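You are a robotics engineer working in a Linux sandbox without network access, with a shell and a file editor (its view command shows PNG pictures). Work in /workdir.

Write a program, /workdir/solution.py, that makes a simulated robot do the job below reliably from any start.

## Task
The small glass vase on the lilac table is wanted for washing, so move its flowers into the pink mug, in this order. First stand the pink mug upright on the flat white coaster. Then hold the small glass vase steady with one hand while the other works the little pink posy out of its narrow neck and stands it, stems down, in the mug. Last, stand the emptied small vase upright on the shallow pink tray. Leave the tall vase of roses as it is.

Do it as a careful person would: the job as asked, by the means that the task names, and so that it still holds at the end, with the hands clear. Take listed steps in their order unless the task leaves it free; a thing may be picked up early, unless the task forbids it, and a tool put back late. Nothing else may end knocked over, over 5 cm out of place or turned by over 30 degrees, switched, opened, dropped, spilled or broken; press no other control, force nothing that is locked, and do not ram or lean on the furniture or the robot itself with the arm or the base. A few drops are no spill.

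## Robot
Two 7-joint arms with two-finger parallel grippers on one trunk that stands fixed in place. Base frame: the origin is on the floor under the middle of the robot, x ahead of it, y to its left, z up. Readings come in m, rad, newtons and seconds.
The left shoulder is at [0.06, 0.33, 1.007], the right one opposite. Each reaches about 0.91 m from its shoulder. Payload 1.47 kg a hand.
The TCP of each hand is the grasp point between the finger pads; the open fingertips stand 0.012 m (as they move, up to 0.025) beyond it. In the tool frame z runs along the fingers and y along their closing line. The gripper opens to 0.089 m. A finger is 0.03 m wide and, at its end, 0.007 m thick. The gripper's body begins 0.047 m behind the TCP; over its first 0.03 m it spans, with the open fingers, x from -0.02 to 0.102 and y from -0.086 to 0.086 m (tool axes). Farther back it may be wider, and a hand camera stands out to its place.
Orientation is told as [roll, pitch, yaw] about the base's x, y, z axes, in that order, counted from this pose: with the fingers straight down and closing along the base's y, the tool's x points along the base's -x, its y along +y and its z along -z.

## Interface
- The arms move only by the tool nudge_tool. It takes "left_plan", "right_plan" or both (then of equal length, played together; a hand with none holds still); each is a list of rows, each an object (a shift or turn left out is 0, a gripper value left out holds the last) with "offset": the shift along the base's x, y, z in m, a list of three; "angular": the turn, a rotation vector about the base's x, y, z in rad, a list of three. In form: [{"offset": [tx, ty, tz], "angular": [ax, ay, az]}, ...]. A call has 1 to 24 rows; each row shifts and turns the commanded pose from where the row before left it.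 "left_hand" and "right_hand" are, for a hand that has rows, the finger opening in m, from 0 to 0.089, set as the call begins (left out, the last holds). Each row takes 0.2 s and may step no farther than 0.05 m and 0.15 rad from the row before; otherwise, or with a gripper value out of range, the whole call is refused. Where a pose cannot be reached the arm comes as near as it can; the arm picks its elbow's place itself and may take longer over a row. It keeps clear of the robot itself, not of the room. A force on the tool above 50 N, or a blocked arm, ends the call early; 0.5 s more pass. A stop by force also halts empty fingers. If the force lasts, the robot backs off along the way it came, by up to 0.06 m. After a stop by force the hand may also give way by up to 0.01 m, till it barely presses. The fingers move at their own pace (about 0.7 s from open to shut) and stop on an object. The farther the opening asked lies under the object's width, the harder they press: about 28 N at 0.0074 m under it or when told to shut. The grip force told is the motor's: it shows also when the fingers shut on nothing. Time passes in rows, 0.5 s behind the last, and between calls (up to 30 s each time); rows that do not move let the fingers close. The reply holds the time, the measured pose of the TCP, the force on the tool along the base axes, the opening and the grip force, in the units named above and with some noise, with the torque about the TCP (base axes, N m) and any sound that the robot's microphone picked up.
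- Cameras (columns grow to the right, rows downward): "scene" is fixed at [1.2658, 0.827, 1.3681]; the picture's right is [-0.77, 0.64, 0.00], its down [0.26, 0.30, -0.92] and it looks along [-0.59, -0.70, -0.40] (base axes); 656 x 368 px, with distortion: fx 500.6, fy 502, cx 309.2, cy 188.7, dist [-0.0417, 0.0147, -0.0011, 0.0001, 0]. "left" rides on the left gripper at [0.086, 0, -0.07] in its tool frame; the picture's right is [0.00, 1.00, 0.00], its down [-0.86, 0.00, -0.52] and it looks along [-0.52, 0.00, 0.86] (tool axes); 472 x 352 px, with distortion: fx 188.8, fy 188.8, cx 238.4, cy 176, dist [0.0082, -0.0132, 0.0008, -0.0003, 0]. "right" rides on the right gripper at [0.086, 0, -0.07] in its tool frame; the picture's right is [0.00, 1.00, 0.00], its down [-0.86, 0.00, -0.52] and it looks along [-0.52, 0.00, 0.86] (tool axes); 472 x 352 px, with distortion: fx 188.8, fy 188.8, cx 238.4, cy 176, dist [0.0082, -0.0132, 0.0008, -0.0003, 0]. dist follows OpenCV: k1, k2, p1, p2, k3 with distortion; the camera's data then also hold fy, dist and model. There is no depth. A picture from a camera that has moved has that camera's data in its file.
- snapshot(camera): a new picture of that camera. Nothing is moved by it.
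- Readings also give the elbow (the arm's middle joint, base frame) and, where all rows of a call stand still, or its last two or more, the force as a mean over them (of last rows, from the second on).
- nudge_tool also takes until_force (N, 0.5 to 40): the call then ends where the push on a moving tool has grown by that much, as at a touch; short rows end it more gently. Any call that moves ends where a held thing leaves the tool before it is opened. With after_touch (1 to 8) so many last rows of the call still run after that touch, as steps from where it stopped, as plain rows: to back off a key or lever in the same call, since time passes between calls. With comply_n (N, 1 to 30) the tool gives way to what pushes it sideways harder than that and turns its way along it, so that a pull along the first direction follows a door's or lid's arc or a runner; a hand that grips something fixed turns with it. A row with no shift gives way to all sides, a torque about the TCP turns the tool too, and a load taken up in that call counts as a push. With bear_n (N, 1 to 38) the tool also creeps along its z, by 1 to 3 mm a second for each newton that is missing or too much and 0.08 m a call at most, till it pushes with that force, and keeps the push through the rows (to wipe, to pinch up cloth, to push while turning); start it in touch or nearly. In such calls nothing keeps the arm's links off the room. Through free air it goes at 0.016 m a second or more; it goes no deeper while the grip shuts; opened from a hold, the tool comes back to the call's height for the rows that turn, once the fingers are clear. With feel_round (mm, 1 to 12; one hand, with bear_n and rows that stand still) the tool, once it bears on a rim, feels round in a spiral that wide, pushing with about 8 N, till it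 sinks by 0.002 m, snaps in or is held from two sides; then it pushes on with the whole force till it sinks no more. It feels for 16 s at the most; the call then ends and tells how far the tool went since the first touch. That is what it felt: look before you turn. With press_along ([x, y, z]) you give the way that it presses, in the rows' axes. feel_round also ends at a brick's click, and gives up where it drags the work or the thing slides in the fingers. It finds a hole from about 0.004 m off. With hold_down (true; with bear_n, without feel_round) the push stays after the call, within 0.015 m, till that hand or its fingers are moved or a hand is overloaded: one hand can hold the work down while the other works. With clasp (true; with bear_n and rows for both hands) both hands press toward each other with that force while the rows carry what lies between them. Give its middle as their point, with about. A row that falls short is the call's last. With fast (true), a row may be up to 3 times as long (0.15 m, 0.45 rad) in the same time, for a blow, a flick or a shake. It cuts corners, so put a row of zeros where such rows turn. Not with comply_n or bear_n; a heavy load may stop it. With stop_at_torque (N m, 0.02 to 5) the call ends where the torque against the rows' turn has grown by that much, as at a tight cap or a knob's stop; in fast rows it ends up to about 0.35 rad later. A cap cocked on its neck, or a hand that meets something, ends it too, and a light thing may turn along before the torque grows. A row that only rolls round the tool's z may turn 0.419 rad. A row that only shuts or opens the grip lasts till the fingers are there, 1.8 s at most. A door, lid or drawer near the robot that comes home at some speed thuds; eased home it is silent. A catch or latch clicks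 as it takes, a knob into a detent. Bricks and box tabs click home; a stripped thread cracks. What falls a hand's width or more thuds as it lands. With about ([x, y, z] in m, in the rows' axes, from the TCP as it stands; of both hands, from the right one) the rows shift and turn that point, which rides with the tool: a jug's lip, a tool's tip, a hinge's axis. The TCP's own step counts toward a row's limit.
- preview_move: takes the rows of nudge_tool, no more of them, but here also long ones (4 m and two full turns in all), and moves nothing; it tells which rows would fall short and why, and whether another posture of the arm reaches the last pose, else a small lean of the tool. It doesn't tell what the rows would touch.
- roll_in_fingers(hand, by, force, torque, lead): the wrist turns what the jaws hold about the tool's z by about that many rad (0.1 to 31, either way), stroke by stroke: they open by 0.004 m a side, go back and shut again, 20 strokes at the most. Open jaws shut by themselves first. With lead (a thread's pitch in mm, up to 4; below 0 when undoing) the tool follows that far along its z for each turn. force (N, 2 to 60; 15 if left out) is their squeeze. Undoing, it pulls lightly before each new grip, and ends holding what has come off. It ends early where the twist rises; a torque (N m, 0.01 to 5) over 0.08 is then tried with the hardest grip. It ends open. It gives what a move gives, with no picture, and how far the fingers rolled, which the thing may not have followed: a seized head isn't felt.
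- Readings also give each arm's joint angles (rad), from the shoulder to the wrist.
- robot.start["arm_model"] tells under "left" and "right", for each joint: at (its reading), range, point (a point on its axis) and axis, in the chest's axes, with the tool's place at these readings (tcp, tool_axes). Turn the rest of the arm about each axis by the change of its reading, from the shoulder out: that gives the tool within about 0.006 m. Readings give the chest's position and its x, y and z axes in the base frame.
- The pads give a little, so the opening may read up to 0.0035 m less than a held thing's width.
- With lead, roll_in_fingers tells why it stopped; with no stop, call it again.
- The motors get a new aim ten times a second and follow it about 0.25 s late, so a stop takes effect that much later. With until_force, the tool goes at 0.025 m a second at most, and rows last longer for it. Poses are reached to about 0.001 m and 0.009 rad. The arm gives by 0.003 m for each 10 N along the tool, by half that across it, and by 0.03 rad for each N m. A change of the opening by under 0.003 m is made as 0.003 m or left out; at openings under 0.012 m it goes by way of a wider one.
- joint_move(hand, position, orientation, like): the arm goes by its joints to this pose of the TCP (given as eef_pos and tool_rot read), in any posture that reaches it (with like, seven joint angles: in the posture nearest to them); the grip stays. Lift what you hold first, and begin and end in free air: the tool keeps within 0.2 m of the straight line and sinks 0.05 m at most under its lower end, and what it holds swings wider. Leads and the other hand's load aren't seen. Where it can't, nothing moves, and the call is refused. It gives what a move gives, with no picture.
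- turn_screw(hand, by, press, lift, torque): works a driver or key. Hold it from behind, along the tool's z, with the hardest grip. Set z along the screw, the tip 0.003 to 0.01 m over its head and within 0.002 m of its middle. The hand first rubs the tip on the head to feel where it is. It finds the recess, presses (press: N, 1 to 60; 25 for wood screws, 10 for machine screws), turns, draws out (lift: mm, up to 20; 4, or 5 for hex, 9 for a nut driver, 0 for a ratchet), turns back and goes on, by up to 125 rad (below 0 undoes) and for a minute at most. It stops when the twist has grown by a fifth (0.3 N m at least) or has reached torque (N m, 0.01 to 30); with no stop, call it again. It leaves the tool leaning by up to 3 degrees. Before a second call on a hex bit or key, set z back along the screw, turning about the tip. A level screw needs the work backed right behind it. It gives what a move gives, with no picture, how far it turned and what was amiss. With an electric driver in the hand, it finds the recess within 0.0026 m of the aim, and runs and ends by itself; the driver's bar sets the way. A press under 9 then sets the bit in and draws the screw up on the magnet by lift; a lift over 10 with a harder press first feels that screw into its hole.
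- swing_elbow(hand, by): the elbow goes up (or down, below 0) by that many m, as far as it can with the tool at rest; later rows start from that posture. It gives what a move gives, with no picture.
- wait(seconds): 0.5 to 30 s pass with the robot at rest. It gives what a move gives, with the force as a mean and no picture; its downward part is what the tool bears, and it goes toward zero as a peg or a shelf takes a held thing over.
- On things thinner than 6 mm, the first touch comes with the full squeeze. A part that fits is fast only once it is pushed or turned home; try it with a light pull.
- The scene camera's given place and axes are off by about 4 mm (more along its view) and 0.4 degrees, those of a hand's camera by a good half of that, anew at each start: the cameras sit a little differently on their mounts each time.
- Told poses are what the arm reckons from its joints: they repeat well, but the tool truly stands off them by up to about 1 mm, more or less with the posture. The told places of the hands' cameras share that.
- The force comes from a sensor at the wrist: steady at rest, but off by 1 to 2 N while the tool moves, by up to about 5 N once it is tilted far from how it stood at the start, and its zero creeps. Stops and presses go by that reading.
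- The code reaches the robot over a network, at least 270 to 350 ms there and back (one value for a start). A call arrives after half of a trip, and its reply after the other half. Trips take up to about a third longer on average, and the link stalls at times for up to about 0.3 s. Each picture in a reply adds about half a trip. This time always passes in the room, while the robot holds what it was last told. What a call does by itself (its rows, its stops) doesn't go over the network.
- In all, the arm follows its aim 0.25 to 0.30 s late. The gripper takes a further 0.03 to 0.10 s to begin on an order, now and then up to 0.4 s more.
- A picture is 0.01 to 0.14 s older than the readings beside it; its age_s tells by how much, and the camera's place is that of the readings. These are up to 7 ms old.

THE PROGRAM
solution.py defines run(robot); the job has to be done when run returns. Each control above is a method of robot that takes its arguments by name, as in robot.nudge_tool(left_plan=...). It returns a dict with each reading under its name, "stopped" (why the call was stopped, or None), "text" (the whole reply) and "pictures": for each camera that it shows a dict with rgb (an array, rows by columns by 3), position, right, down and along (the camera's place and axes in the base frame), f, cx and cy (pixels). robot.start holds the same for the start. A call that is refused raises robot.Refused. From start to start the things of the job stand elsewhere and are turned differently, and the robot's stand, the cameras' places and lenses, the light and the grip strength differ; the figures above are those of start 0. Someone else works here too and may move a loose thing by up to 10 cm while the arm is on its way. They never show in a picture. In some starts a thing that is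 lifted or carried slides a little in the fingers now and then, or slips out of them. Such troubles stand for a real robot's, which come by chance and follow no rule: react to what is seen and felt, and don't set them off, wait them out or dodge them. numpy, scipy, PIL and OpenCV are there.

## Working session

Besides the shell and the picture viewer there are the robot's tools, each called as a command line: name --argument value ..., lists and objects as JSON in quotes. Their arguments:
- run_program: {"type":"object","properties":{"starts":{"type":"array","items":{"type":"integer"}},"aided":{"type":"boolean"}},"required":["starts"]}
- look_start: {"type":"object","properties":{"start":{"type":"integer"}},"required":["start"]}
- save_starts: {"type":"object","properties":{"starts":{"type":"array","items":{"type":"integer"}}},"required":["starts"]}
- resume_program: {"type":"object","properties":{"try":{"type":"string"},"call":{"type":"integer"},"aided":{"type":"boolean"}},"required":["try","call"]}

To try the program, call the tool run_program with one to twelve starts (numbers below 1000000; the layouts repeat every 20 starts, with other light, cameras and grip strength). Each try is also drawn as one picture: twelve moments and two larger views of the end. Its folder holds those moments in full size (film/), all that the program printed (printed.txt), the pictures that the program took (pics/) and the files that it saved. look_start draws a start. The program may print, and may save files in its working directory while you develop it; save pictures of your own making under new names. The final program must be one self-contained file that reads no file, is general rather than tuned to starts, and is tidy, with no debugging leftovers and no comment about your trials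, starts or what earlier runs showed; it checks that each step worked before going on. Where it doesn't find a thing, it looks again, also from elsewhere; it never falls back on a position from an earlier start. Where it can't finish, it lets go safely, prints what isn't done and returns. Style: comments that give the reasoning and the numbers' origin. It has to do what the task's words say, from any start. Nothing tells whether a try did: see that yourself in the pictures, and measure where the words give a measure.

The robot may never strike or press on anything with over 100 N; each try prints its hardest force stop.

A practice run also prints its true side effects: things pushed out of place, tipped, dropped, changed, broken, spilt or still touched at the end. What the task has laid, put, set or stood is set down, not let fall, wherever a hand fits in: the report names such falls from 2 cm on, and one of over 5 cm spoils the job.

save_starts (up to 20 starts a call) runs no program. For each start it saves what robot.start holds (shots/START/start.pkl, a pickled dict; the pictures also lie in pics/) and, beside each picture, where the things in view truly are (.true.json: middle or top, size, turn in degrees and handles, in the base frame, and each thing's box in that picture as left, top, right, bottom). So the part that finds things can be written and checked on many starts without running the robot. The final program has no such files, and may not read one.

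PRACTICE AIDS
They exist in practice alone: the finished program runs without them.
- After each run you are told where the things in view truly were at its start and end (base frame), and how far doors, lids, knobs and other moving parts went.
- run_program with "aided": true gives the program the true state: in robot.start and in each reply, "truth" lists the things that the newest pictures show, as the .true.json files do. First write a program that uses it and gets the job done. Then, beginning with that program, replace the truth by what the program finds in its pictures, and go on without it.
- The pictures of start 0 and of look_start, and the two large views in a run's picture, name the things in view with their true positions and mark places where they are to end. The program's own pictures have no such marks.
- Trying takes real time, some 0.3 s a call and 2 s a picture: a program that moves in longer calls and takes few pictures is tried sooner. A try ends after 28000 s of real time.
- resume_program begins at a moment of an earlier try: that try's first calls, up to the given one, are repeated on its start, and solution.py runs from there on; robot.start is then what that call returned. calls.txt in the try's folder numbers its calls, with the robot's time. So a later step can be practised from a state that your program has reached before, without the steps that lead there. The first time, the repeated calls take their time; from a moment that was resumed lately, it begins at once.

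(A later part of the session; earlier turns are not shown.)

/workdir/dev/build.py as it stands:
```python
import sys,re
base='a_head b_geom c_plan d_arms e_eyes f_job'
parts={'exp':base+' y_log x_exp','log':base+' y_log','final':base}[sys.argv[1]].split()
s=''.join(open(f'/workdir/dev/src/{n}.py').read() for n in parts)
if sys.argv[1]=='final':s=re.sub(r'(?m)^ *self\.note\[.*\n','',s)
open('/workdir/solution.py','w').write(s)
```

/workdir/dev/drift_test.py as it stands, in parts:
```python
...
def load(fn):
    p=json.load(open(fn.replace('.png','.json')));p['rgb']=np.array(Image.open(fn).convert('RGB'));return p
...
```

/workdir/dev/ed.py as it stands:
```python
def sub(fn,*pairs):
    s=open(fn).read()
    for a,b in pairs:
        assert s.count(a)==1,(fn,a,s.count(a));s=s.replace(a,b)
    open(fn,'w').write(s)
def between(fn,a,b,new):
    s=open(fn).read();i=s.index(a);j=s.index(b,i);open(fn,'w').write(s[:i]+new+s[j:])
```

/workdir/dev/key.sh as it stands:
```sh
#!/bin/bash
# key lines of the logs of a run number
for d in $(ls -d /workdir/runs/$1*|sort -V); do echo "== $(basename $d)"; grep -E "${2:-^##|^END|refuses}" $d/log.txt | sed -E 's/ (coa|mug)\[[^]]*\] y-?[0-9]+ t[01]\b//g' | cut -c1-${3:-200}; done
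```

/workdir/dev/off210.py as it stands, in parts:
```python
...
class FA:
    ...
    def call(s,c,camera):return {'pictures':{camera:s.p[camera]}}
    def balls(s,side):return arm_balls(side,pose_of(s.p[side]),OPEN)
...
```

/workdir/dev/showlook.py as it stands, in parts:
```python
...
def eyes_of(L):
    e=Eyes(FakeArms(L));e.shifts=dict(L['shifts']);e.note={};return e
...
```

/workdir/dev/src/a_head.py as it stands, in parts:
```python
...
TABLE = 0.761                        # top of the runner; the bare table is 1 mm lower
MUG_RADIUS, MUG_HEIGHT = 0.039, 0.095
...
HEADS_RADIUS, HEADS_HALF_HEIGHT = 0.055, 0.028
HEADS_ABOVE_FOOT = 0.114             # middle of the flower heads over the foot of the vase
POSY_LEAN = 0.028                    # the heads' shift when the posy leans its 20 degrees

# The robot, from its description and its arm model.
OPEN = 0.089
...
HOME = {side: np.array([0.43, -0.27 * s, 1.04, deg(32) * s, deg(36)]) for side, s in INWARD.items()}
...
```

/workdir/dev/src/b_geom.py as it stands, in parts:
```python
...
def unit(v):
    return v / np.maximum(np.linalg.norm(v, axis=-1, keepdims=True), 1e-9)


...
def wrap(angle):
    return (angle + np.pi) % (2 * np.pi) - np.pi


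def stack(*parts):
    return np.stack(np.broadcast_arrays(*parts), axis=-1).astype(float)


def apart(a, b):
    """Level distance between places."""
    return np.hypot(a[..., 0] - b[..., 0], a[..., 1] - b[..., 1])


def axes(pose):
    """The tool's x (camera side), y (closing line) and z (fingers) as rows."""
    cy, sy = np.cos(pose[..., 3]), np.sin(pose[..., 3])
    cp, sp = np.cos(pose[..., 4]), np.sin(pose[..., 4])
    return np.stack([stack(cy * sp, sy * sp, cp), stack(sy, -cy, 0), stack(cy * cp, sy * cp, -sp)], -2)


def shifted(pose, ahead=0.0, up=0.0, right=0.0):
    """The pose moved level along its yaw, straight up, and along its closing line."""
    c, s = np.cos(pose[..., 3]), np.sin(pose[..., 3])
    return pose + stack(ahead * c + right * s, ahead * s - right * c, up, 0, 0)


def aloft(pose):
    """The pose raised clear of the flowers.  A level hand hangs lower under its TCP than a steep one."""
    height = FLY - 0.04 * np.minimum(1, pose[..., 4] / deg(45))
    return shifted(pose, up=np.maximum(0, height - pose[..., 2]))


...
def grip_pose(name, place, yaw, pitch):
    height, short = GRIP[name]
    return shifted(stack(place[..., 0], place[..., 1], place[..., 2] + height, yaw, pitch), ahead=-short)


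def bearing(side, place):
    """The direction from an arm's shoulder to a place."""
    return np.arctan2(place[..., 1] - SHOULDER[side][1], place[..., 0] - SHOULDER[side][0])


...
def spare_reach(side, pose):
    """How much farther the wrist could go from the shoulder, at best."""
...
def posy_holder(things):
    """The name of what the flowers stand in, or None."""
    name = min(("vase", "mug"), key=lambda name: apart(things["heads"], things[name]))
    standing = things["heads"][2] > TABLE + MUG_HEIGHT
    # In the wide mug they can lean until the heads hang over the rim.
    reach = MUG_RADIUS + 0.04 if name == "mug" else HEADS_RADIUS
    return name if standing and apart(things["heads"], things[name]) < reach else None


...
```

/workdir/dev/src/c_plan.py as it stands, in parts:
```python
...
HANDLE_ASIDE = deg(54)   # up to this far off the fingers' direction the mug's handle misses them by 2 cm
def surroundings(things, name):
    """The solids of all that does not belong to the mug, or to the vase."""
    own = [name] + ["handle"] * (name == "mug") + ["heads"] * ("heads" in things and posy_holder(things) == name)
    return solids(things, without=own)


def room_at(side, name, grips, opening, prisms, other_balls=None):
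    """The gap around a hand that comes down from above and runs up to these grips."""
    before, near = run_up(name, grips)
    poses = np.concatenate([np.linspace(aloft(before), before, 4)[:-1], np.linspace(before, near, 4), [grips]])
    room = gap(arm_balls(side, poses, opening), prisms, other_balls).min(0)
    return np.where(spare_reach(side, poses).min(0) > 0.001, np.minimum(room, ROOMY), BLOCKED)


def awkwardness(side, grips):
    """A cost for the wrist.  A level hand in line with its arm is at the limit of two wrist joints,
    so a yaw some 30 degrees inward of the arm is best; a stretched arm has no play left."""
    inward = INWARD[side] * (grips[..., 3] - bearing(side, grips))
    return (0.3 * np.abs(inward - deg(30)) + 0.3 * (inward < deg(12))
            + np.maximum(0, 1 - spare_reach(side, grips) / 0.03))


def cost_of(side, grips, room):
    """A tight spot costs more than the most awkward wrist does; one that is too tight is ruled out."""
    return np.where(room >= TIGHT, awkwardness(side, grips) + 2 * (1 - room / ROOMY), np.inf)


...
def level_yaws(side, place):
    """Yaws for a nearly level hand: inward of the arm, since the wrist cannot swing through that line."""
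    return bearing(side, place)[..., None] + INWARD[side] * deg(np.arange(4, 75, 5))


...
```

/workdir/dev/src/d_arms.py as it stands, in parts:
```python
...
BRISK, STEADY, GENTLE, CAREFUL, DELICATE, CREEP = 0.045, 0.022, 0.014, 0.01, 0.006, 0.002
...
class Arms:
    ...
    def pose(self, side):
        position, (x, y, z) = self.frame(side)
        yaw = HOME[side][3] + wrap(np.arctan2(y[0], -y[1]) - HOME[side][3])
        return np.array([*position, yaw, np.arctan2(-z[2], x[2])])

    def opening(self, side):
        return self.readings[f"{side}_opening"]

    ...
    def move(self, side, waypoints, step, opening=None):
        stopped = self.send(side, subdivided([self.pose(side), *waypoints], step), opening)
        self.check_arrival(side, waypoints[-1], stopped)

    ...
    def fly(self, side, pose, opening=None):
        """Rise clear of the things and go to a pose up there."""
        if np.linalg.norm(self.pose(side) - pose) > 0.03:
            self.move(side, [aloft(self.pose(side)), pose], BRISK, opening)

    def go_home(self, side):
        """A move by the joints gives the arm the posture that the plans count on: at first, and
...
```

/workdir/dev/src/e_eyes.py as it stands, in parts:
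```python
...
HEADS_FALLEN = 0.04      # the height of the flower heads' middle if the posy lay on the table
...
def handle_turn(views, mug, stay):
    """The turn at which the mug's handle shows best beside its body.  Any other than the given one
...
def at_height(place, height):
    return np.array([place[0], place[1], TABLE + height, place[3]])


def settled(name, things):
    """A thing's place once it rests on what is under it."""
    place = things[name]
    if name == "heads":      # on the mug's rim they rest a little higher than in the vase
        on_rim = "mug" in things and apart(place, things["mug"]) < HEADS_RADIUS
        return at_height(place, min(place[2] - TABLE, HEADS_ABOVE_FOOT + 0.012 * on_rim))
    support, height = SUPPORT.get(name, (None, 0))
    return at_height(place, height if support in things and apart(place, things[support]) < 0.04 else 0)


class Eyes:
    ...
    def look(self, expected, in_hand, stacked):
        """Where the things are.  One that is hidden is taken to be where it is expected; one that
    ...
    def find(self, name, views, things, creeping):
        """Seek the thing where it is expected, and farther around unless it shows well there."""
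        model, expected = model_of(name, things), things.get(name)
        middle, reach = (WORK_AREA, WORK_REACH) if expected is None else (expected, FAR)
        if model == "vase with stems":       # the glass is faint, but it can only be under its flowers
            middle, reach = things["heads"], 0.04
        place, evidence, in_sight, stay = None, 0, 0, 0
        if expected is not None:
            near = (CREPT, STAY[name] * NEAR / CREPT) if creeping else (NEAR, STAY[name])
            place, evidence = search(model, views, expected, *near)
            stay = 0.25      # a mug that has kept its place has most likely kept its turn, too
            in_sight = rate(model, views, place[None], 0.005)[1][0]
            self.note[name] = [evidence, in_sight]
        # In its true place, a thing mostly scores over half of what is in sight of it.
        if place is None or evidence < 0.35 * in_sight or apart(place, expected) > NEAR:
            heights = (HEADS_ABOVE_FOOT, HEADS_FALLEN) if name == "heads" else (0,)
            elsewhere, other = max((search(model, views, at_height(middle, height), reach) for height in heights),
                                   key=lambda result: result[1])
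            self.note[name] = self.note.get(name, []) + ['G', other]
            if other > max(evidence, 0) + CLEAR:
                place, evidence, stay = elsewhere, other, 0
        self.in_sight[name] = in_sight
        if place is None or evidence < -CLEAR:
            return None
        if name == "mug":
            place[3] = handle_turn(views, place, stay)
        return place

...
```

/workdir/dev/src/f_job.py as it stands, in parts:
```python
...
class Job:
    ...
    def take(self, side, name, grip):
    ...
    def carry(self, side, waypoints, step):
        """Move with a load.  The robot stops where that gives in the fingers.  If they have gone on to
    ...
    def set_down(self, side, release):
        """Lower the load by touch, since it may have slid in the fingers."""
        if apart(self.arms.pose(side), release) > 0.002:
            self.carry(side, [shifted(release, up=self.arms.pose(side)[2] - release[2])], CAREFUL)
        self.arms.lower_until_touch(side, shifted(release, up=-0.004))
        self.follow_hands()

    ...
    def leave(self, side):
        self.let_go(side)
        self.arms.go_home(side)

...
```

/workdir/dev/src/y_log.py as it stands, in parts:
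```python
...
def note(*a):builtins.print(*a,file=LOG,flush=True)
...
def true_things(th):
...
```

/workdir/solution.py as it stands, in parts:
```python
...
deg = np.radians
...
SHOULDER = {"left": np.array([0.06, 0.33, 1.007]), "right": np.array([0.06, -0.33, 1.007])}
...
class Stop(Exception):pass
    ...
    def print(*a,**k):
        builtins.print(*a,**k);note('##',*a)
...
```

```bash
cd /workdir/dev; cut -c1-220 ../runs/053_start201/log.txt; ls ../runs/053_start201/pics | tr '\n' ' '
```

```text
start  mug[718 -281 813] y15 t1 coa[710 -282 763] y-93 t1 vase[648 124 799] y-89 t1 posy[717 -303 869] y161 t49 tray[650 120 768] y-91 t1
1 124s go_home l (430 270 1040 y-32 p36) o89 F[1, 0, 0]
2 126s go_home r (430 -270 1040 y32 p36) o89 F[0, 0, 0]
look 0  h 52,-31 BAD m 6,-3 -11° vase MISSING t -1,-1 c -1,-2
look 1  h 54,-26 BAD m 4,-3 v 0,-2 t -1,-1 c 4,-3
## lean -30.533817872353016 0.07842870828109935 yaws [18, 23, 28, 33]
## start  hand(-219 -158 z1040 o89) posy(5 24 z869 t49) mug moved 0
11 136s approach r (625 -339 1001 y33 p0) o89 F[0, 0, 0]
look 2  h 48,-43 BAD m -0,-1 v 1,-3 t -1,-1 c -0,-1
15 140s approach r (621 -338 824 y33 p-0) o89 F[0, 0, 0]
look 3  h 52,-27 BAD m 2,-0 v 2,-3 t -1,-2 c 2,-0
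19 144s  r (662 -311 826 y33 p-0) o89 F[0, 0, 0]
20 147s straddle r (695 -290 824 y32 p0) o89 F[0, 0, 0]
## at     hand(-6 1 z824 o89) posy(5 24 z869 t49) mug moved 0
23 151s  r (695 -291 877 y33 p0) o89 F[0, 0, 1] posy[792 -414 821] y-7 t101
   snap  posy[831 -501 828] y-10 t164
   snap  posy[822 -516 823] y-5 t161
## rise   hand(-7 2 z877 o89) posy(-21 260 z823 t161) mug moved 0
26 153s fingers r (695 -291 877 y33 p0) o70 F[0, 0, 0]
## shut   hand(-7 2 z877 o70) posy(-21 260 z823 t161) mug moved 0
29 156s fingers r (695 -291 877 y33 p0) o55 F[0, 0, 1]
## shut   hand(-7 2 z877 o55) posy(-21 260 z823 t161) mug moved 0
32 158s fingers r (695 -291 877 y33 p0) o40 F[0, 0, 1]
## shut   hand(-7 2 z877 o40) posy(-21 260 z823 t161) mug moved 0
35 161s fingers r (695 -291 877 y33 p0) o0 F[0, 0, 1]
## shut   hand(-7 2 z877 o0) posy(-21 260 z823 t161) mug moved 0
38 164s fingers r (695 -291 877 y33 p0) o55 F[0, 0, 0]
## open   hand(-7 2 z877 o55) posy(-21 260 z823 t161) mug moved 0
41 166s fingers r (695 -291 877 y33 p0) o89 F[0, 0, 1]
## open   hand(-7 2 z877 o89) posy(-21 260 z823 t161) mug moved 0
44 169s straddle r (695 -290 849 y33 p-0) o89 F[0, 0, 1]
## duck   hand(-6 1 z849 o89) posy(-21 260 z823 t161) mug moved 0
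47 173s  r (615 -341 850 y33 p-0) o89 F[0, 0, 0]
## back   hand(-101 1 z850 o89) posy(-21 260 z823 t161) mug moved 0
END coaster drift 0 mug-coa 11 posy tilt 161 posy-mug 261 vase-tray 4 vase tilt 1
103_right.json 103_right.png 106_scene.json 106_scene.png 107_left.json 107_left.png 108_right.json 108_right.png 109_scene.json 109_scene.png 110_left.json 110_left.png 111_right.json 111_right.png 112_left.json 112_left.png 113_scene.json 113_scene.png 115_scene.json 115_scene.png 116_left.json 116_left.png 117_right.json 117_right.png 119_scene.json 119_scene.png 120_left.json 120_left.png 121_right.json 121_right.png 124_left.json 124_left.png 125_scene.json 125_scene.png 127_left.json 127_left.png 128_scene.json 128_scene.png 130_left.json 130_left.png 131_scene.json 131_scene.png 133_left.json 133_left.png 134_scene.json 134_scene.png 136_left.json 136_left.png 137_scene.json 137_scene.png 139_left.json 139_left.png 140_scene.json 140_scene.png 142_left.json 142_left.png 143_scene.json 143_scene.png 145_left.json 145_left.png 146_scene.json 146_scene.png 148_left.json 148_left.png 149_scene.json 149_scene.png 151_left.json 151_left.png 152_scene.json 152_scene.png 
```

```bash
cd /workdir/dev; python - <<'EOF'
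import cv2,numpy as np
D='/workdir/runs/053_start201/pics/'
a=cv2.imread(D+'124_left.png')[60:200,250:440];b=cv2.imread(D+'117_right.png')[170:352,120:367];c=cv2.imread(D+'121_right.png')[120:330,100:385]
cv2.imwrite('v.png',np.hstack([cv2.resize(i,(520,383),interpolation=cv2.INTER_CUBIC) for i in(a,b,c)]))
EOF
```

```text
(no output)
```

View /workdir/dev/v.png

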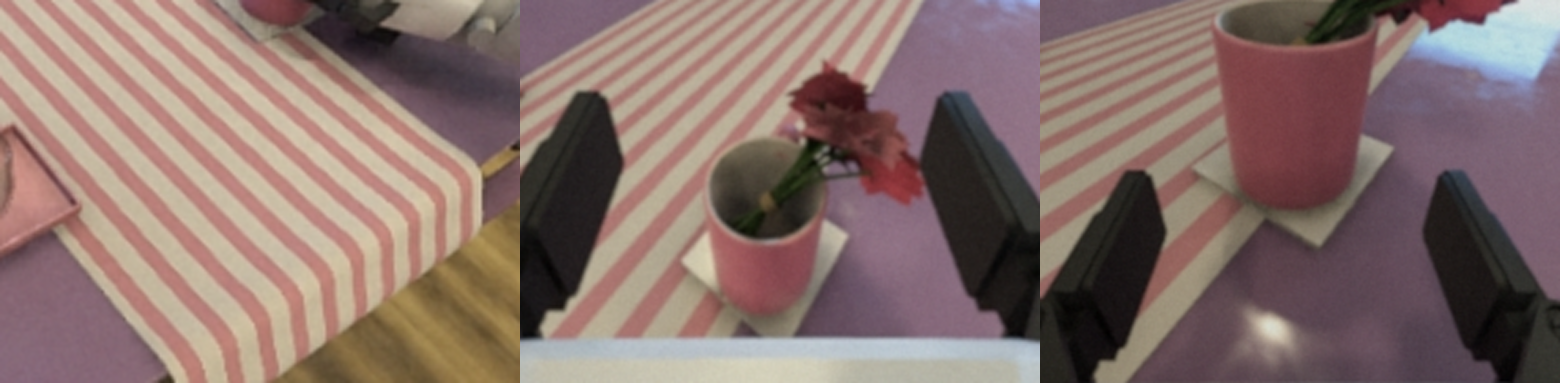

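```bash
cd /workdir/dev; cat > src/x_exp.py <<'EOF'

H,AH,UP=0.025,0.0,0.0
def _run(robot):
    job=Job(robot);A=job.arms
    for side in HOME:A.go_home(side)
    job.look();T=true_things(TH)
    job.things.update(mug=T['mug'],coaster=T['coaster'],vase=T['vase'],tray=T['tray'],heads=T['heads']);job.stacked=True
    things=job.look();mug=things['mug'];m0=T['mug']
    out=unit((things['heads']-mug)[:2]);lean=np.arctan2(out[1],out[0])
    yaws=level_yaws('right',mug)
    poses=[shifted(stack(*(mug[:2]+r*out),mug[2]+MUG_HEIGHT+H,yaws,0),ahead=AH) for r in (0.16,0.065)]
    cost=np.where(spare_reach('right',poses[0])>0.001,awkwardness('right',poses[0])+2*np.abs(np.cos(yaws-lean)),9)
    i=np.argmin(cost);a,b=poses[0][i],poses[1][i]
    note('## lean %.0f %.3f yaw %.0f bearing %.0f'%(np.degrees(lean),apart(things['heads'],mug),np.degrees(a[3]),np.degrees(bearing('right',mug))),np.round(cost,1))
    def show(w):
        A.call('snapshot',camera='left')
        T=true_things(TH);t=TH['pink posy'];M=np.array([out,[-out[1],out[0]]])
        c=np.array(t['centre']);h=M@(A.pose('right')[:2]-T['mug'][:2])*1000;q=M@(c[:2]-T['mug'][:2])*1000
        note('## %-6s hand(%.0f %.0f z%.0f o%.0f) posy(%.0f %.0f z%.0f t%d) mug moved %.0f'%(w,*h,1000*A.pose('right')[2],1000*A.opening('right'),*q,1000*c[2],t['tilt'],1000*apart(T['mug'],m0)))
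    show('start')
    A.fly('right',aloft(a),0.0);A.move('right',[a],STEADY);show('down')
    for p in np.linspace(a,b,7)[2:]:
        A.move('right',[p],DELICATE);show('push')
    A.move('right',[a],CAREFUL);show('back');A.call('snapshot',camera='right')
EOF
python build.py exp
```

```text
(no output)
```

resume_program --try "048_start201" --call 80 --aided true

```text
start 201: the program ran to its end; ended at 156 s after 25 calls; force stops 0; side effects: none; picture: runs/054_start201/film.png
truly, at the start (base frame, m): mug middle [0.584, -0.262, 0.809], turned -1.0 degrees; coaster middle [0.709, -0.283, 0.764], turned -93.0 degrees; small glass vase middle [0.75, -0.06, 0.795], turned -90.0 degrees; pink posy middle [0.75, -0.066, 0.835], turned -90.0 degrees; staff mug top [0.566, -0.262, 0.768], turned -1.0 degrees; nib drying tray middle [0.65, 0.12, 0.768], turned -90.0 degrees
truly, at the end (base frame, m): mug middle [0.717, -0.28, 0.813], turned 14.0 degrees; coaster middle [0.709, -0.281, 0.763], turned -94.0 degrees; small glass vase middle [0.648, 0.124, 0.799], turned -89.0 degrees; pink posy middle [0.69, -0.276, 0.841], turned 143.0 degrees; staff mug top [0.7, -0.284, 0.772], turned 14.0 degrees; nib drying tray middle [0.65, 0.12, 0.768], turned -91.0 degrees
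```

resume_program --try "038_start110" --call 121 --aided true

```text
start 110: the program ran to its end; ended at 226 s after 25 calls; force stops 0; side effects: coaster was pushed out of place; picture: runs/055_start110/film.png
truly, at the start (base frame, m): mug middle [0.541, -0.06, 0.808], turned -80.0 degrees; coaster middle [0.874, -0.125, 0.763], turned 53.0 degrees; small glass vase middle [0.75, -0.06, 0.795], turned -90.0 degrees; pink posy middle [0.75, -0.066, 0.835], turned -90.0 degrees; staff mug top [0.538, -0.042, 0.768], turned -80.0 degrees; nib drying tray middle [0.65, 0.12, 0.768], turned -90.0 degrees
truly, at the end (base frame, m): mug middle [0.799, -0.114, 0.813], turned 45.0 degrees; coaster middle [0.797, -0.115, 0.763], turned 74.0 degrees; small glass vase middle [0.647, 0.12, 0.799], turned -115.0 degrees; pink posy middle [0.655, 0.109, 0.84], turned -118.0 degrees; staff mug top [0.786, -0.127, 0.772], turned 45.0 degrees; nib drying tray middle [0.65, 0.12, 0.768], turned -90.0 degrees
truly, parts that move: lilac table near leaf first support bar slides from 0 (shut) to 420 (open) mm: 0 at the start, 0 to 0 on the way, 0 at the end; lilac table near leaf second support bar slides from 0 (shut) to 420 (open) mm: 0 at the start, 0 to 0 on the way, 0 at the end
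```

```bash
cd /workdir/dev; ./key.sh 054; ./key.sh 055
```

```text
== 054_start201
## lean -31 0.078 yaw 53 bearing 4 [2.  1.5 1.4 1.2 1.  0.9 0.8 0.6 0.5 0.4 0.6 9.  9.  9.  9. ]
## start  hand(-239 -125 z1040 o89) posy(24 -6 z869 t49) mug moved 0
## down   hand(164 -1 z882 o0) posy(24 -6 z869 t49) mug moved 0
## push   hand(134 -1 z885 o0) posy(21 -5 z867 t47) mug moved 0
## push   hand(118 -1 z886 o0) posy(18 3 z864 t37) mug moved 2
## push   hand(104 -1 z885 o0) posy(4 -3 z843 t4) mug moved 2
## push   hand(87 -2 z885 o0) posy(-5 1 z842 t5) mug moved 2
## push   hand(72 -2 z885 o0) posy(-12 3 z841 t5) mug moved 2
## back   hand(166 -1 z885 o0) posy(-12 3 z841 t5) mug moved 2
END coaster drift 1 mug-coa 11 posy tilt 5 posy-mug 12 vase-tray 4 vase tilt 1
== 055_start110
## lean 121 0.278 yaw 39 bearing 15 [0.9 0.7 0.5 0.5 0.4 0.5 0.7 0.8 0.9 1.1 1.3 1.4 1.6 1.7 1.9]
## start  hand(78 396 z1040 o89) posy(286 8 z840 t20) mug moved 6
## down   hand(156 -9 z886 o0) posy(281 3 z840 t20) mug moved 13
## push   hand(120 -12 z884 o0) posy(277 -0 z840 t20) mug moved 17
## push   hand(102 -14 z885 o0) posy(275 -2 z840 t20) mug moved 20
## push   hand(86 -16 z885 o0) posy(274 -4 z840 t20) mug moved 22
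## push   hand(68 -17 z885 o0) posy(273 -6 z840 t20) mug moved 24
## push   hand(51 -20 z885 o0) posy(272 -8 z840 t20) mug moved 27
## back   hand(145 -23 z885 o0) posy(270 -10 z840 t20) mug moved 30
END coaster drift 35 mug-coa 17 posy tilt 20 posy-mug 257 vase-tray 3 vase tilt 1
```

```bash
cd /workdir/dev; ls; ls ../runs | tail -4; diff -rq src src_bak6; cmp ../solution.py final_048.py | head -1; for r in 029_start44 033_start70; do tail -12 ../runs/$r/calls.txt | tr '\n' ';'; echo; done
```

```text
build.py
cam.py
carve.py
col.py
creep.py
data.py
dbg.py
drift.py
drift_test.py
e1.py
e2.py
e3.py
e4.py
e5.py
e6.py
e7.py
e8.py
e9.py
ed.py
elb.py
explib.py
final_048.py
grid.py
grid2.py
headtest.py
inhand.py
inhand2.py
j6.py
key.sh
kin.py
lean.py
mont.py
mugtest.py
mugtest2.py
off210.py
off210b.py
palign.py
pdbg.py
pinchstat.py
pkey.py
plantest.py
posy.npy
posylooks.pkl
pshow.py
ptest.py
ptrack.py
reach.py
regress.py
rel.py
relstat.py
showlook.py
src
src_bak1
src_bak2
src_bak3
src_bak4
src_bak5
src_bak6
traytest.py
v.png
x_exp_030.py
x_exp_031.py
x_exp_032.py
x_exp_034.py
x_exp_047.py
052_start219
053_start201
054_start201
055_start110
Files src/x_exp.py and src_bak6/x_exp.py differ
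../solution.py final_048.py differ: byte 52712, line 981
94 138.7 s nudge_tool;95 141.8 s nudge_tool;96 144.9 s nudge_tool;97 145.2 s snapshot;98 145.8 s snapshot;99 146.3 s snapshot;100 148.3 s nudge_tool;101 151.4 s nudge_tool;102 154.2 s nudge_tool;103 154.5 s snapshot;104 155.0 s snapshot;105 155.6 s snapshot;
130 177.9 s nudge_tool;131 181.1 s nudge_tool;132 184.7 s nudge_tool;133 185.2 s snapshot;134 185.7 s snapshot;135 186.2 s snapshot;136 188.3 s nudge_tool;137 191.4 s nudge_tool;138 194.8 s nudge_tool;139 195.2 s snapshot;140 195.7 s snapshot;141 196.2 s snapshot;
```

resume_program --try "033_start70" --call 141 --aided true

```text
start 70: the program ran to its end; ended at 223 s after 17 calls; force stops 1, the hardest at 57 N; side effects: bud vase tipped; coaster was pushed out of place; picture: runs/056_start70/film.png
truly, at the start (base frame, m): mug middle [0.541, -0.06, 0.808], turned -80.0 degrees; coaster middle [0.874, -0.125, 0.763], turned 53.0 degrees; small glass vase middle [0.75, -0.06, 0.795], turned -90.0 degrees; pink posy middle [0.75, -0.066, 0.835], turned -90.0 degrees; staff mug top [0.538, -0.042, 0.768], turned -80.0 degrees; nib drying tray middle [0.65, 0.12, 0.768], turned -90.0 degrees
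truly, at the end (base frame, m): mug middle [0.916, -0.074, 0.812], turned 95.0 degrees; coaster middle [0.886, -0.052, 0.764], turned 64.0 degrees; small glass vase middle [0.788, 0.031, 0.789], turned -6.0 degrees; pink posy middle [0.839, -0.151, 0.79], turned -125.0 degrees; staff mug top [0.916, -0.091, 0.771], turned 95.0 degrees; nib drying tray middle [0.65, 0.12, 0.768], turned -90.0 degrees
truly, parts that move: lilac table near leaf first support bar slides from 0 (shut) to 420 (open) mm: 0 at the start, 0 to 0 on the way, 0 at the end; lilac table near leaf second support bar slides from 0 (shut) to 420 (open) mm: 0 at the start, 0 to 0 on the way, 0 at the end
CRASH
```

resume_program --try "029_start44" --call 105 --aided true

```text
start 44: the program ran to its end; ended at 170 s after 10 calls; force stops 0; side effects: coaster was pushed out of place; picture: runs/057_start44/film.png
truly, at the start (base frame, m): mug middle [0.568, -0.152, 0.808], turned 101.0 degrees; coaster middle [0.778, -0.11, 0.763], turned 78.0 degrees; small glass vase middle [0.75, -0.01, 0.795], turned -90.0 degrees; pink posy middle [0.75, -0.016, 0.835], turned -90.0 degrees; staff mug top [0.571, -0.17, 0.768], turned 101.0 degrees; nib drying tray middle [0.65, 0.17, 0.768], turned -90.0 degrees
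truly, at the end (base frame, m): mug middle [0.754, -0.007, 0.812], turned 52.0 degrees; coaster middle [0.748, -0.017, 0.763], turned 91.0 degrees; small glass vase middle [0.638, 0.051, 0.795], turned -98.0 degrees; pink posy middle [0.765, -0.004, 0.858], turned 8.0 degrees; staff mug top [0.743, -0.021, 0.772], turned 52.0 degrees; nib drying tray middle [0.65, 0.17, 0.768], turned -90.0 degrees
truly, parts that move: lilac table near leaf first support bar slides from 0 (shut) to 420 (open) mm: 0 at the start, 0 to 0 on the way, 0 at the end; lilac table near leaf second support bar slides from 0 (shut) to 420 (open) mm: 0 at the start, 0 to 0 on the way, 0 at the end
CRASH
```

```bash
cd /workdir/dev; ./key.sh 056; ./key.sh 057
```

```text
== 056_start70
## lean -158 0.114 yaw 79 bearing 15 [2.4 2.4 2.1 2.  1.9 1.9 1.8 1.8 1.7 1.6 1.5 1.4 1.3 1.5 9. ]
## start  hand(518 -22 z1040 o89) posy(95 24 z790 t76) mug moved 0
## down   hand(156 3 z879 o0) posy(95 24 z790 t76) mug moved 0
## push   hand(126 5 z881 o0) posy(95 24 z790 t76) mug moved 0
## push   hand(111 5 z882 o0) posy(95 24 z790 t76) mug moved 0
## CRASH
END coaster drift 0 mug-coa 52 posy tilt 76 posy-mug 98 vase-tray 164 vase tilt 87
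== 057_start44
## lean 45 0.045 yaw 28 bearing 24 [9. 9. 9. 9. 9. 9. 9. 9. 9. 9. 9. 9. 9. 9. 9.]
## start  hand(-397 45 z1041 o89) posy(29 -3 z858 t45) mug moved 0
## CRASH
END coaster drift 0 mug-coa 8 posy tilt 45 posy-mug 29 vase-tray 120 vase tilt 0
```

```bash
cd /workdir/dev; for r in 056_start70 057_start44; do echo "== $r"; cut -c1-210 ../runs/$r/log.txt | grep -v '^  File\|^    ' ; done
```

```text
== 056_start70
start  mug[916 -74 812] y95 t2 coa[886 -52 764] y64 t2 vase[788 31 789] y-6 t87 posy[839 -151 790] y-125 t76 tray[650 120 768] y-90 t1
1 200s go_home l (430 270 1040 y-32 p36) o89 F[0, 1, 0]
2 201s go_home r (430 -271 1040 y32 p36) o89 F[0, 0, 0]
look 0  h -22,15 m 7,-3 77° BAD v 1,9 t -3,-0 c 1,-6 23° BAD
look 1  h -22,12 m 5,-3 v 0,8 t -2,1 c 5,-3
## lean -158 0.114 yaw 79 bearing 15 [2.4 2.4 2.1 2.  1.9 1.9 1.8 1.8 1.7 1.6 1.5 1.4 1.3 1.5 9. ]
## start  hand(518 -22 z1040 o89) posy(95 24 z790 t76) mug moved 0
10 213s  r (774 -158 1001 y79 p-0) o0 F[-1, -2, 0]
11 216s  r (774 -156 879 y79 p0) o0 F[-1, -2, 0]
## down   hand(156 3 z879 o0) posy(95 24 z790 t76) mug moved 0
13 219s  r (803 -146 881 y79 p0) o0 F[-1, -2, -1]
## push   hand(126 5 z881 o0) posy(95 24 z790 t76) mug moved 0
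15 221s  r (817 -139 882 y79 p-0) o0 F[-1, -2, 0]
## push   hand(111 5 z882 o0) posy(95 24 z790 t76) mug moved 0
17 223s  r (817 -139 881 y79 p-0) o0 F[-1, -2, 0]
Traceback (most recent call last):
<run_path>.Trouble: the right hand did not get where it was sent (out of reach)
## CRASH
END coaster drift 0 mug-coa 52 posy tilt 76 posy-mug 98 vase-tray 164 vase tilt 87
== 057_start44
start  mug[754 -7 812] y52 t0 coa[748 -17 763] y91 t0 vase[638 51 795] y-98 t0 posy[765 -4 858] y8 t45 tray[650 170 768] y-90 t1
1 157s go_home l (430 270 1041 y-32 p36) o89 F[0, 0, 0]
2 158s go_home r (430 -270 1041 y32 p36) o89 F[0, 0, 0]
look 0  h 41,30 BAD m 9,8 -12° vase MISSING t -0,3 c 1,3
look 1  h 15,19 m 6,5 v 1,1 t -0,3 c 6,5
## lean 45 0.045 yaw 28 bearing 24 [9. 9. 9. 9. 9. 9. 9. 9. 9. 9. 9. 9. 9. 9. 9.]
## start  hand(-397 45 z1041 o89) posy(29 -3 z858 t45) mug moved 0
10 170s  r (848 85 999 y29 p1) o0 F[0, 0, 0]
Traceback (most recent call last):
<run_path>.Trouble: the right hand did not get where it was sent (out of reach)
## CRASH
END coaster drift 0 mug-coa 8 posy tilt 45 posy-mug 29 vase-tray 120 vase tilt 0
```

```bash
cd /workdir/dev; cp src/x_exp.py x_exp_054.py; cat > src/x_exp.py <<'EOF'

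def _run(robot):
    job=Job(robot);A=job.arms
    for side in HOME:A.go_home(side)
    job.look();T=true_things(TH)
    job.things.update(mug=T['mug'],coaster=T['coaster'],vase=T['vase'],tray=T['tray'],heads=T['heads']);job.stacked=True
    things=job.look();mug=things['mug'];m0=T['mug']
    out=unit((things['heads']-mug)[:2]);lean=np.arctan2(out[1],out[0])
    yaws=level_yaws('right',mug);grips=grip_pose('wall',mug,yaws,0.0)
    cost=cost_of('right',grips,room_at('right','wall',grips,OPEN,surroundings(things,'mug'),A.balls('left')))+np.where(np.abs(wrap(mug[3]-yaws))<1.3*HANDLE_ASIDE,0,np.inf)+2*np.abs(np.cos(yaws-lean))
    grip=grips[np.argmin(cost)]
    note('## lean %.0f %.3f yaw %.0f bearing %.0f'%(np.degrees(lean),apart(things['heads'],mug),np.degrees(grip[3]),np.degrees(bearing('right',mug))),np.round(cost,1))
    def show(w):
        A.call('snapshot',camera='left')
        T=true_things(TH);t=TH['pink posy'];M=axes(grip)[[2,1],:2]
        c=np.array(t['centre']);q=M@(c[:2]-T['mug'][:2])*1000
        note('## %-6s o%.0f posy(%.0f %.0f z%.0f t%d) mug tilt %d moved %.0f'%(w,1000*A.opening('right'),*q,1000*c[2],t['tilt'],TH['mug']['tilt'],1000*apart(T['mug'],m0)))
    show('start')
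    if not 30<TH['pink posy']['tilt']<60 or not np.isfinite(cost.min()):return
    grip=job.take('right','wall',grip);show('held')
    job.carry('right',[shifted(grip,up=0.022)],DELICATE);show('lifted')
    axis=axes(grip)[2]*np.sign(np.sin(lean-grip[3]))
    for n in (3,1,1,1,-6):
        A.call('nudge_tool',right_plan=[{'angular':(np.sign(n)*0.1*axis).tolist()}]*abs(n));show('roll%d'%n)
    job.set_down('right',grip);show('down');job.leave('right');show('left')
EOF
python build.py exp
```

```text
(no output)
```

resume_program --try "048_start201" --call 80 --aided true

```text
start 201: the program ran to its end; ended at 174 s after 40 calls; force stops 0; side effects: none; picture: runs/058_start201/film.png
truly, at the start (base frame, m): mug middle [0.584, -0.262, 0.809], turned -1.0 degrees; coaster middle [0.709, -0.283, 0.764], turned -93.0 degrees; small glass vase middle [0.75, -0.06, 0.795], turned -90.0 degrees; pink posy middle [0.75, -0.066, 0.835], turned -90.0 degrees; staff mug top [0.566, -0.262, 0.768], turned -1.0 degrees; nib drying tray middle [0.65, 0.12, 0.768], turned -90.0 degrees
truly, at the end (base frame, m): mug middle [0.718, -0.284, 0.813], turned 11.0 degrees; coaster middle [0.71, -0.282, 0.764], turned -93.0 degrees; small glass vase middle [0.648, 0.124, 0.799], turned -89.0 degrees; pink posy middle [0.564, -0.054, 0.793], turned -167.0 degrees; staff mug top [0.7, -0.287, 0.773], turned 11.0 degrees; nib drying tray middle [0.65, 0.12, 0.768], turned -91.0 degrees
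truly, parts that move: lilac table near leaf second support bar slides from 0 (shut) to 420 (open) mm: 0 at the start, 0 to 0 on the way, 0 at the end; lilac table near leaf first support bar slides from 0 (shut) to 420 (open) mm: 0 at the start, 0 to 0 on the way, 0 at the end
```

resume_program --try "029_start44" --call 105 --aided true

```text
start 44: the program ran to its end; ended at 208 s after 39 calls; force stops 0; side effects: coaster was pushed out of place; picture: runs/059_start44/film.png
truly, at the start (base frame, m): mug middle [0.568, -0.152, 0.808], turned 101.0 degrees; coaster middle [0.778, -0.11, 0.763], turned 78.0 degrees; small glass vase middle [0.75, -0.01, 0.795], turned -90.0 degrees; pink posy middle [0.75, -0.016, 0.835], turned -90.0 degrees; staff mug top [0.571, -0.17, 0.768], turned 101.0 degrees; nib drying tray middle [0.65, 0.17, 0.768], turned -90.0 degrees
truly, at the end (base frame, m): mug middle [0.754, -0.006, 0.812], turned 52.0 degrees; coaster middle [0.748, -0.017, 0.763], turned 91.0 degrees; small glass vase middle [0.638, 0.051, 0.795], turned -99.0 degrees; pink posy middle [0.623, -0.069, 0.789], turned 164.0 degrees; staff mug top [0.743, -0.02, 0.772], turned 52.0 degrees; nib drying tray middle [0.65, 0.17, 0.768], turned -90.0 degrees
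```

```bash
cd /workdir/dev; ./key.sh 058; ./key.sh 059
```

```text
== 058_start201
## lean -32 0.078 yaw 58 bearing 4 [2.  1.8 1.4 1.2 1.  0.9 0.7 0.6 0.4 0.3 0.2 0.3 0.5 0.7 0.9]
## start  o89 posy(-5 24 z869 t49) mug tilt 1 moved 0
## held   o79 posy(-4 25 z869 t51) mug tilt 1 moved 0
## lifted o79 posy(-4 24 z890 t51) mug tilt 1 moved 1
## roll3  o79 posy(-4 6 z892 t32) mug tilt 16 moved 4
## roll1  o79 posy(116 -239 z795 t76) mug tilt 22 moved 6
## roll1  o79 posy(124 -246 z793 t73) mug tilt 28 moved 7
## roll1  o79 posy(124 -247 z793 t73) mug tilt 34 moved 8
## roll-6 o78 posy(124 -240 z793 t73) mug tilt 1 moved 2
## down   o78 posy(124 -240 z793 t74) mug tilt 1 moved 2
## left   o89 posy(124 -240 z793 t74) mug tilt 1 moved 2
END coaster drift 1 mug-coa 11 posy tilt 74 posy-mug 270 vase-tray 4 vase tilt 1
== 059_start44
## lean 46 0.048 yaw 83 bearing 24 [inf inf 3.  2.5 2.  2.  2.  2.  1.9 1.9 1.8 1.7 2.1 inf inf]
## start  o89 posy(20 21 z858 t45) mug tilt 0 moved 0
## held   o78 posy(19 21 z858 t45) mug tilt 0 moved 1
## lifted o78 posy(19 22 z879 t46) mug tilt 0 moved 1
## roll3  o78 posy(20 8 z884 t35) mug tilt 17 moved 4
## roll1  o78 posy(-9 -100 z862 t128) mug tilt 23 moved 5
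## roll1  o78 posy(-60 -120 z789 t73) mug tilt 29 moved 7
## roll1  o78 posy(-60 -120 z789 t73) mug tilt 34 moved 7
## roll-6 o78 posy(-61 -114 z789 t73) mug tilt 0 moved 1
## down   o78 posy(-60 -113 z789 t73) mug tilt 0 moved 0
## left   o89 posy(-61 -113 z789 t73) mug tilt 0 moved 1
END coaster drift 0 mug-coa 7 posy tilt 73 posy-mug 129 vase-tray 120 vase tilt 0
```

```bash
cd /workdir/dev; export OMP_NUM_THREADS=1; cp src/x_exp.py x_exp_058.py; cp final_048.py ../solution.py; cat > cover.py <<'EOF'
import json,glob,numpy as np
exec(''.join(open(f'/workdir/dev/src/{n}.py').read() for n in 'a_head b_geom c_plan'.split()))
C=[]
for s in range(20):
    for f in glob.glob(f'/workdir/shots/{s}/pics/*.true.json'):
        j=json.load(open(f));L=j if isinstance(j,list) else j.get('things') or list(j.values())[0]
        c=[t for t in L if t['name']=='coaster']
        if c:C.append((s,np.array([*(c[0].get('centre') or c[0]['middle'])[:2],0.765,0])));break
for s,m in C:
    row=''
    for d in(-100,-75,-50,-25,0,25):
        lean=bearing('right',m)+deg(d);out=np.array([np.cos(lean),np.sin(lean)]);best=0
        for side in HOME:
            for pitch in(0,15,30):
                y=level_yaws(side,m)
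                p=[shifted(stack(*(m[:2]+r*out),m[2]+MUG_HEIGHT+0.025,y,deg(pitch)),ahead=-0.01) for r in(0.14,0.08)]
                ok=np.min([spare_reach(side,q) for q in p+[aloft(p[0])]],0)>0.001
                if ok.any():best=max(best,np.degrees(np.abs(wrap(y-lean)))[ok].max())
        row+=' %4.0f'%best
    print('%2d'%s,np.round(m[:2],2),'%.2f'%apart(m,SHOULDER['right']),row)
EOF
python cover.py
```

```text
 0 [ 0.61 -0.14] 0.58   174  149  124   99  109  144
 1 [ 0.71 -0.28] 0.65   174  144  114   84   64   44
 2 [0.88 0.02] 0.89   129    0    0    0    0    0
 3 [ 0.82 -0.06] 0.81   149  109   64    0    0    0
 4 [ 0.78 -0.11] 0.75   164  124   89   59   29   98
 5 [ 0.71 -0.18] 0.67   174  144  109   84   59  105
 6 [ 0.76 -0.07] 0.74   164  129   94   59   69  114
 7 [ 0.71 -0.18] 0.67   174  144  109   84   59  105
 8 [ 0.67 -0.08] 0.66   174  144  109   84  100  135
 9 [ 0.81 -0.07] 0.79   154  114   74    0    0   86
10 [ 0.87 -0.12] 0.84   144   99    0    0    0    0
11 [ 0.89 -0.12] 0.85   139   89    0    0    0    0
12 [ 0.64 -0.  ] 0.66   174  144  109   94  124  159
13 [ 0.71 -0.13] 0.68   174  139  109   79   77  117
14 [ 0.8  -0.07] 0.79   154  119   79    0    0   92
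15 [ 0.84 -0.11] 0.81   149  109    0    0    0    0
16 [ 0.7  -0.28] 0.65   174  149  114   89   64   44
17 [ 0.83 -0.08] 0.81   149  109    0    0    0    0
18 [ 0.79 -0.06] 0.77   159  119   84   44    0  103
19 [ 0.7  -0.07] 0.69   174  139  104   74   93  128
```

```bash
cd /workdir/dev; export OMP_NUM_THREADS=1; cat > lean2.py <<'EOF'
exec(open('showlook.py').read().split("if __name__")[0])
import glob
E=[]
for f in sorted(glob.glob('/workdir/runs/0[2-3]*/looks.pkl')):
    if f.split('/')[-2]<'025':continue
    for i,l in enumerate(pickle.load(open(f,'rb'))):
        t=l['truth'].get('pink posy');g=l['got']
        if not t or len(l['truth'])<5 or 'heads' not in g or 'mug' not in g or 'heads' in l['in_hand']:continue
        T=true_things(l['truth'])
        if t['tilt']<12 and apart(T['heads'],T['mug'])<0.04 and t['centre'][2]<0.856:
            d=1000*apart(g['heads'],g['mug']);E.append(d)
            if d>33:print(f.split('/')[-2],i,l.get('where'),'est %.0f true %.0f'%(d,1000*apart(T['heads'],T['mug'])),'h err %.0f m err %.0f'%(1000*apart(g['heads'],T['heads']),1000*apart(g['mug'],T['mug'])),'z %.0f'%(1000*g['heads'][2]))
print(len(E),np.percentile(E,[50,90,97,100]))
EOF
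python lean2.py
```

```text
Traceback (most recent call last):
  File "/workdir/dev/lean2.py", line 7, in <module>
    t=l['truth'].get('pink posy');g=l['got']
                                    ~^^^^^^^
KeyError: 'got'
```

```bash
cd /workdir/dev; export OMP_NUM_THREADS=1; sed -i "s/g=l\['got'\]/g=l.get('got',{})/" lean2.py; python lean2.py
```

```text
029_start55 22 ['take', 'approach'] est 40 true 18 h err 39 m err 6 z 875
029_start55 23 ['transfer', 'deliver'] est 44 true 18 h err 42 m err 5 z 875
029_start55 24 ['run', 'survey'] est 40 true 18 h err 43 m err 6 z 875
029_start55 25 ['take', 'approach'] est 40 true 18 h err 22 m err 6 z 875
029_start55 26 ['take', 'approach'] est 36 true 18 h err 17 m err 4 z 875
029_start63 16 ['run', 'survey'] est 33 true 21 h err 20 m err 10 z 875
036_start95 17 ['run', 'move_posy'] est 52 true 23 h err 33 m err 3 z 875
036_start95 18 ['run', 'survey'] est 51 true 23 h err 32 m err 4 z 875
036_start95 19 ['take', 'approach'] est 46 true 23 h err 30 m err 5 z 875
036_start95 20 ['take', 'approach'] est 45 true 23 h err 29 m err 4 z 875
036_start95 21 ['transfer', 'deliver'] est 48 true 23 h err 32 m err 6 z 875
036_start95 22 ['run', 'survey'] est 50 true 23 h err 32 m err 4 z 875
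036_start97 13 ['run', 'move_posy'] est 52 true 22 h err 43 m err 4 z 875
036_start97 14 ['move_posy', 'deliver'] est 53 true 22 h err 44 m err 3 z 875
036_start97 15 ['run', 'survey'] est 44 true 22 h err 34 m err 5 z 875
157 [15.04524051 31.57075406 48.80141767 53.30209086]
```

```bash
cd /workdir/dev; export OMP_NUM_THREADS=1; python - <<'EOF'
from ed import *
sub('src/e_eyes.py',
('''            heights = (HEADS_ABOVE_FOOT, HEADS_FALLEN) if name == "heads" else (0,)
''','''            heights = (max(middle[2] - TABLE, HEADS_ABOVE_FOOT), HEADS_FALLEN) if name == "heads" else (0,)
'''),
('''apart(place, things["mug"]) < HEADS_RADIUS
        return at_height''','''apart(place, things["mug"]) < OVER_MUG
        return at_height'''),
('''        if name == "mug":
            place[3] = handle_turn(views, place, stay)
''','''        # Flowers in the mug hide its handle, and their paler petals mimic it.
        if name == "mug" and not (stay and "heads" in things and posy_holder(things) == "mug"):
            place[3] = handle_turn(views, place, stay)
'''))
sub('src/a_head.py',
('''POSY_LEAN = 0.028                    # the heads' shift when the posy leans its 20 degrees
''','''POSY_LEAN = 0.028                    # the heads' shift when the posy leans its 20 degrees
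OVER_MUG = MUG_RADIUS + HEADS_RADIUS    # heads that hang over the rim are at most this far off the mug's axis
'''))
sub('src/b_geom.py',
('''    # In the wide mug they can lean until the heads hang over the rim.
    reach = MUG_RADIUS + 0.04 if name == "mug" else HEADS_RADIUS
''','''    reach = OVER_MUG if name == "mug" else HEADS_RADIUS
'''))
EOF
grep -n "posy_holder" src/*.py | cut -c1-150 | head -20
cat > lean3.py <<'EOF'
exec(open('showlook.py').read().split("if __name__")[0])
import glob
def one(f):
    out=[];prev=None
    for i,l in enumerate(pickle.load(open(f,'rb'))):
        t=l['truth'].get('pink posy');g=l.get('got',{})
        if not t or len(l['truth'])<5 or 'stacked' not in l or 'heads' in l['in_hand'] or len(l['expected'])<5:continue
        T=true_things(l['truth'])
        if t['tilt']<60 and apart(T['heads'],T['mug'])<0.04 and t['centre'][2]>0.83:
            ex=dict(l['expected']);ex['heads']=prev if prev is not None else at_height(ex['heads'],0.126)
            got=eyes_of(l).look(ex,l['in_hand'],l['stacked']);prev=got.get('heads')
            if prev is None or 'mug' not in got:out.append((f.split('/')[-2],i,t['tilt'],-1,0,0,0));continue
            d=(prev-got['mug'])[:2];e=np.array(t['centre'][:2])-T['mug'][:2]
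            out.append((f.split('/')[-2],i,t['tilt'],round(1000*np.hypot(*d)),round(np.degrees(wrap(np.arctan2(d[1],d[0])-np.arctan2(e[1],e[0])))),round(1000*prev[2]),round(np.degrees(wrap(got['mug'][3]-T['mug'][3])))))
    return out
if __name__=='__main__':
    from multiprocessing import Pool
    R=sum(Pool(2).map(one,[f for f in sorted(glob.glob('/workdir/runs/0[2-3]*/looks.pkl')) if f.split('/')[-2]>'027']),[])
    for r in R:
        if r[2]>20 or r[3]>33 or r[3]<0 or abs(r[6])>25:print(r)
    print(len(R),np.percentile([r[3] for r in R if r[2]<20],[50,90,97,100]))
EOF
time python lean3.py
```

```text
src/b_geom.py:139:def posy_holder(things):
src/c_plan.py:13:    own = [name] + ["handle"] * (name == "mug") + ["heads"] * ("heads" in things and posy_holder(things) == name)
src/c_plan.py:151:    with_posy = posy_holder(things) == "vase"
src/e_eyes.py:314:        if name == "mug" and not (stay and "heads" in things and posy_holder(things) == "mug"):
src/f_job.py:67:            riders = ["heads"] * (posy_holder(things) == thing) + ["coaster"] * (thing == "mug" and self.stacked)
src/f_job.py:107:        things, holder = self.things, posy_holder(self.things)
src/f_job.py:182:                if name != "stems" and posy_holder(self.things) != THING[name]:
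src/f_job.py:281:        if posy_holder(things) == "mug":
src/f_job.py:329:        if "heads" in self.unseen or posy_holder(things) != "mug":
('029_start44', 15, 45, 68, -1, 887, 3)
('029_start44', 16, 45, 63, 1, 887, 3)
('033_start70', 19, 43, 62, 12, 887, -5)
('033_start70', 20, 44, 61, 11, 887, -5)
('038_start110', 16, 50, 56, 16, 887, -1)
('038_start110', 17, 50, 60, 16, 887, -1)
('038_start110', 18, 50, 58, 12, 887, -1)
('038_start110', 19, 50, 53, 11, 887, -9)
('038_start110', 20, 50, 62, 4, 887, -9)
('038_start110', 21, 49, 46, -2, 887, -14)
167 [18.  27.8 31.  32. ]
real	0m26.610s
user	0m42.557s
sys	0m5.653s
```

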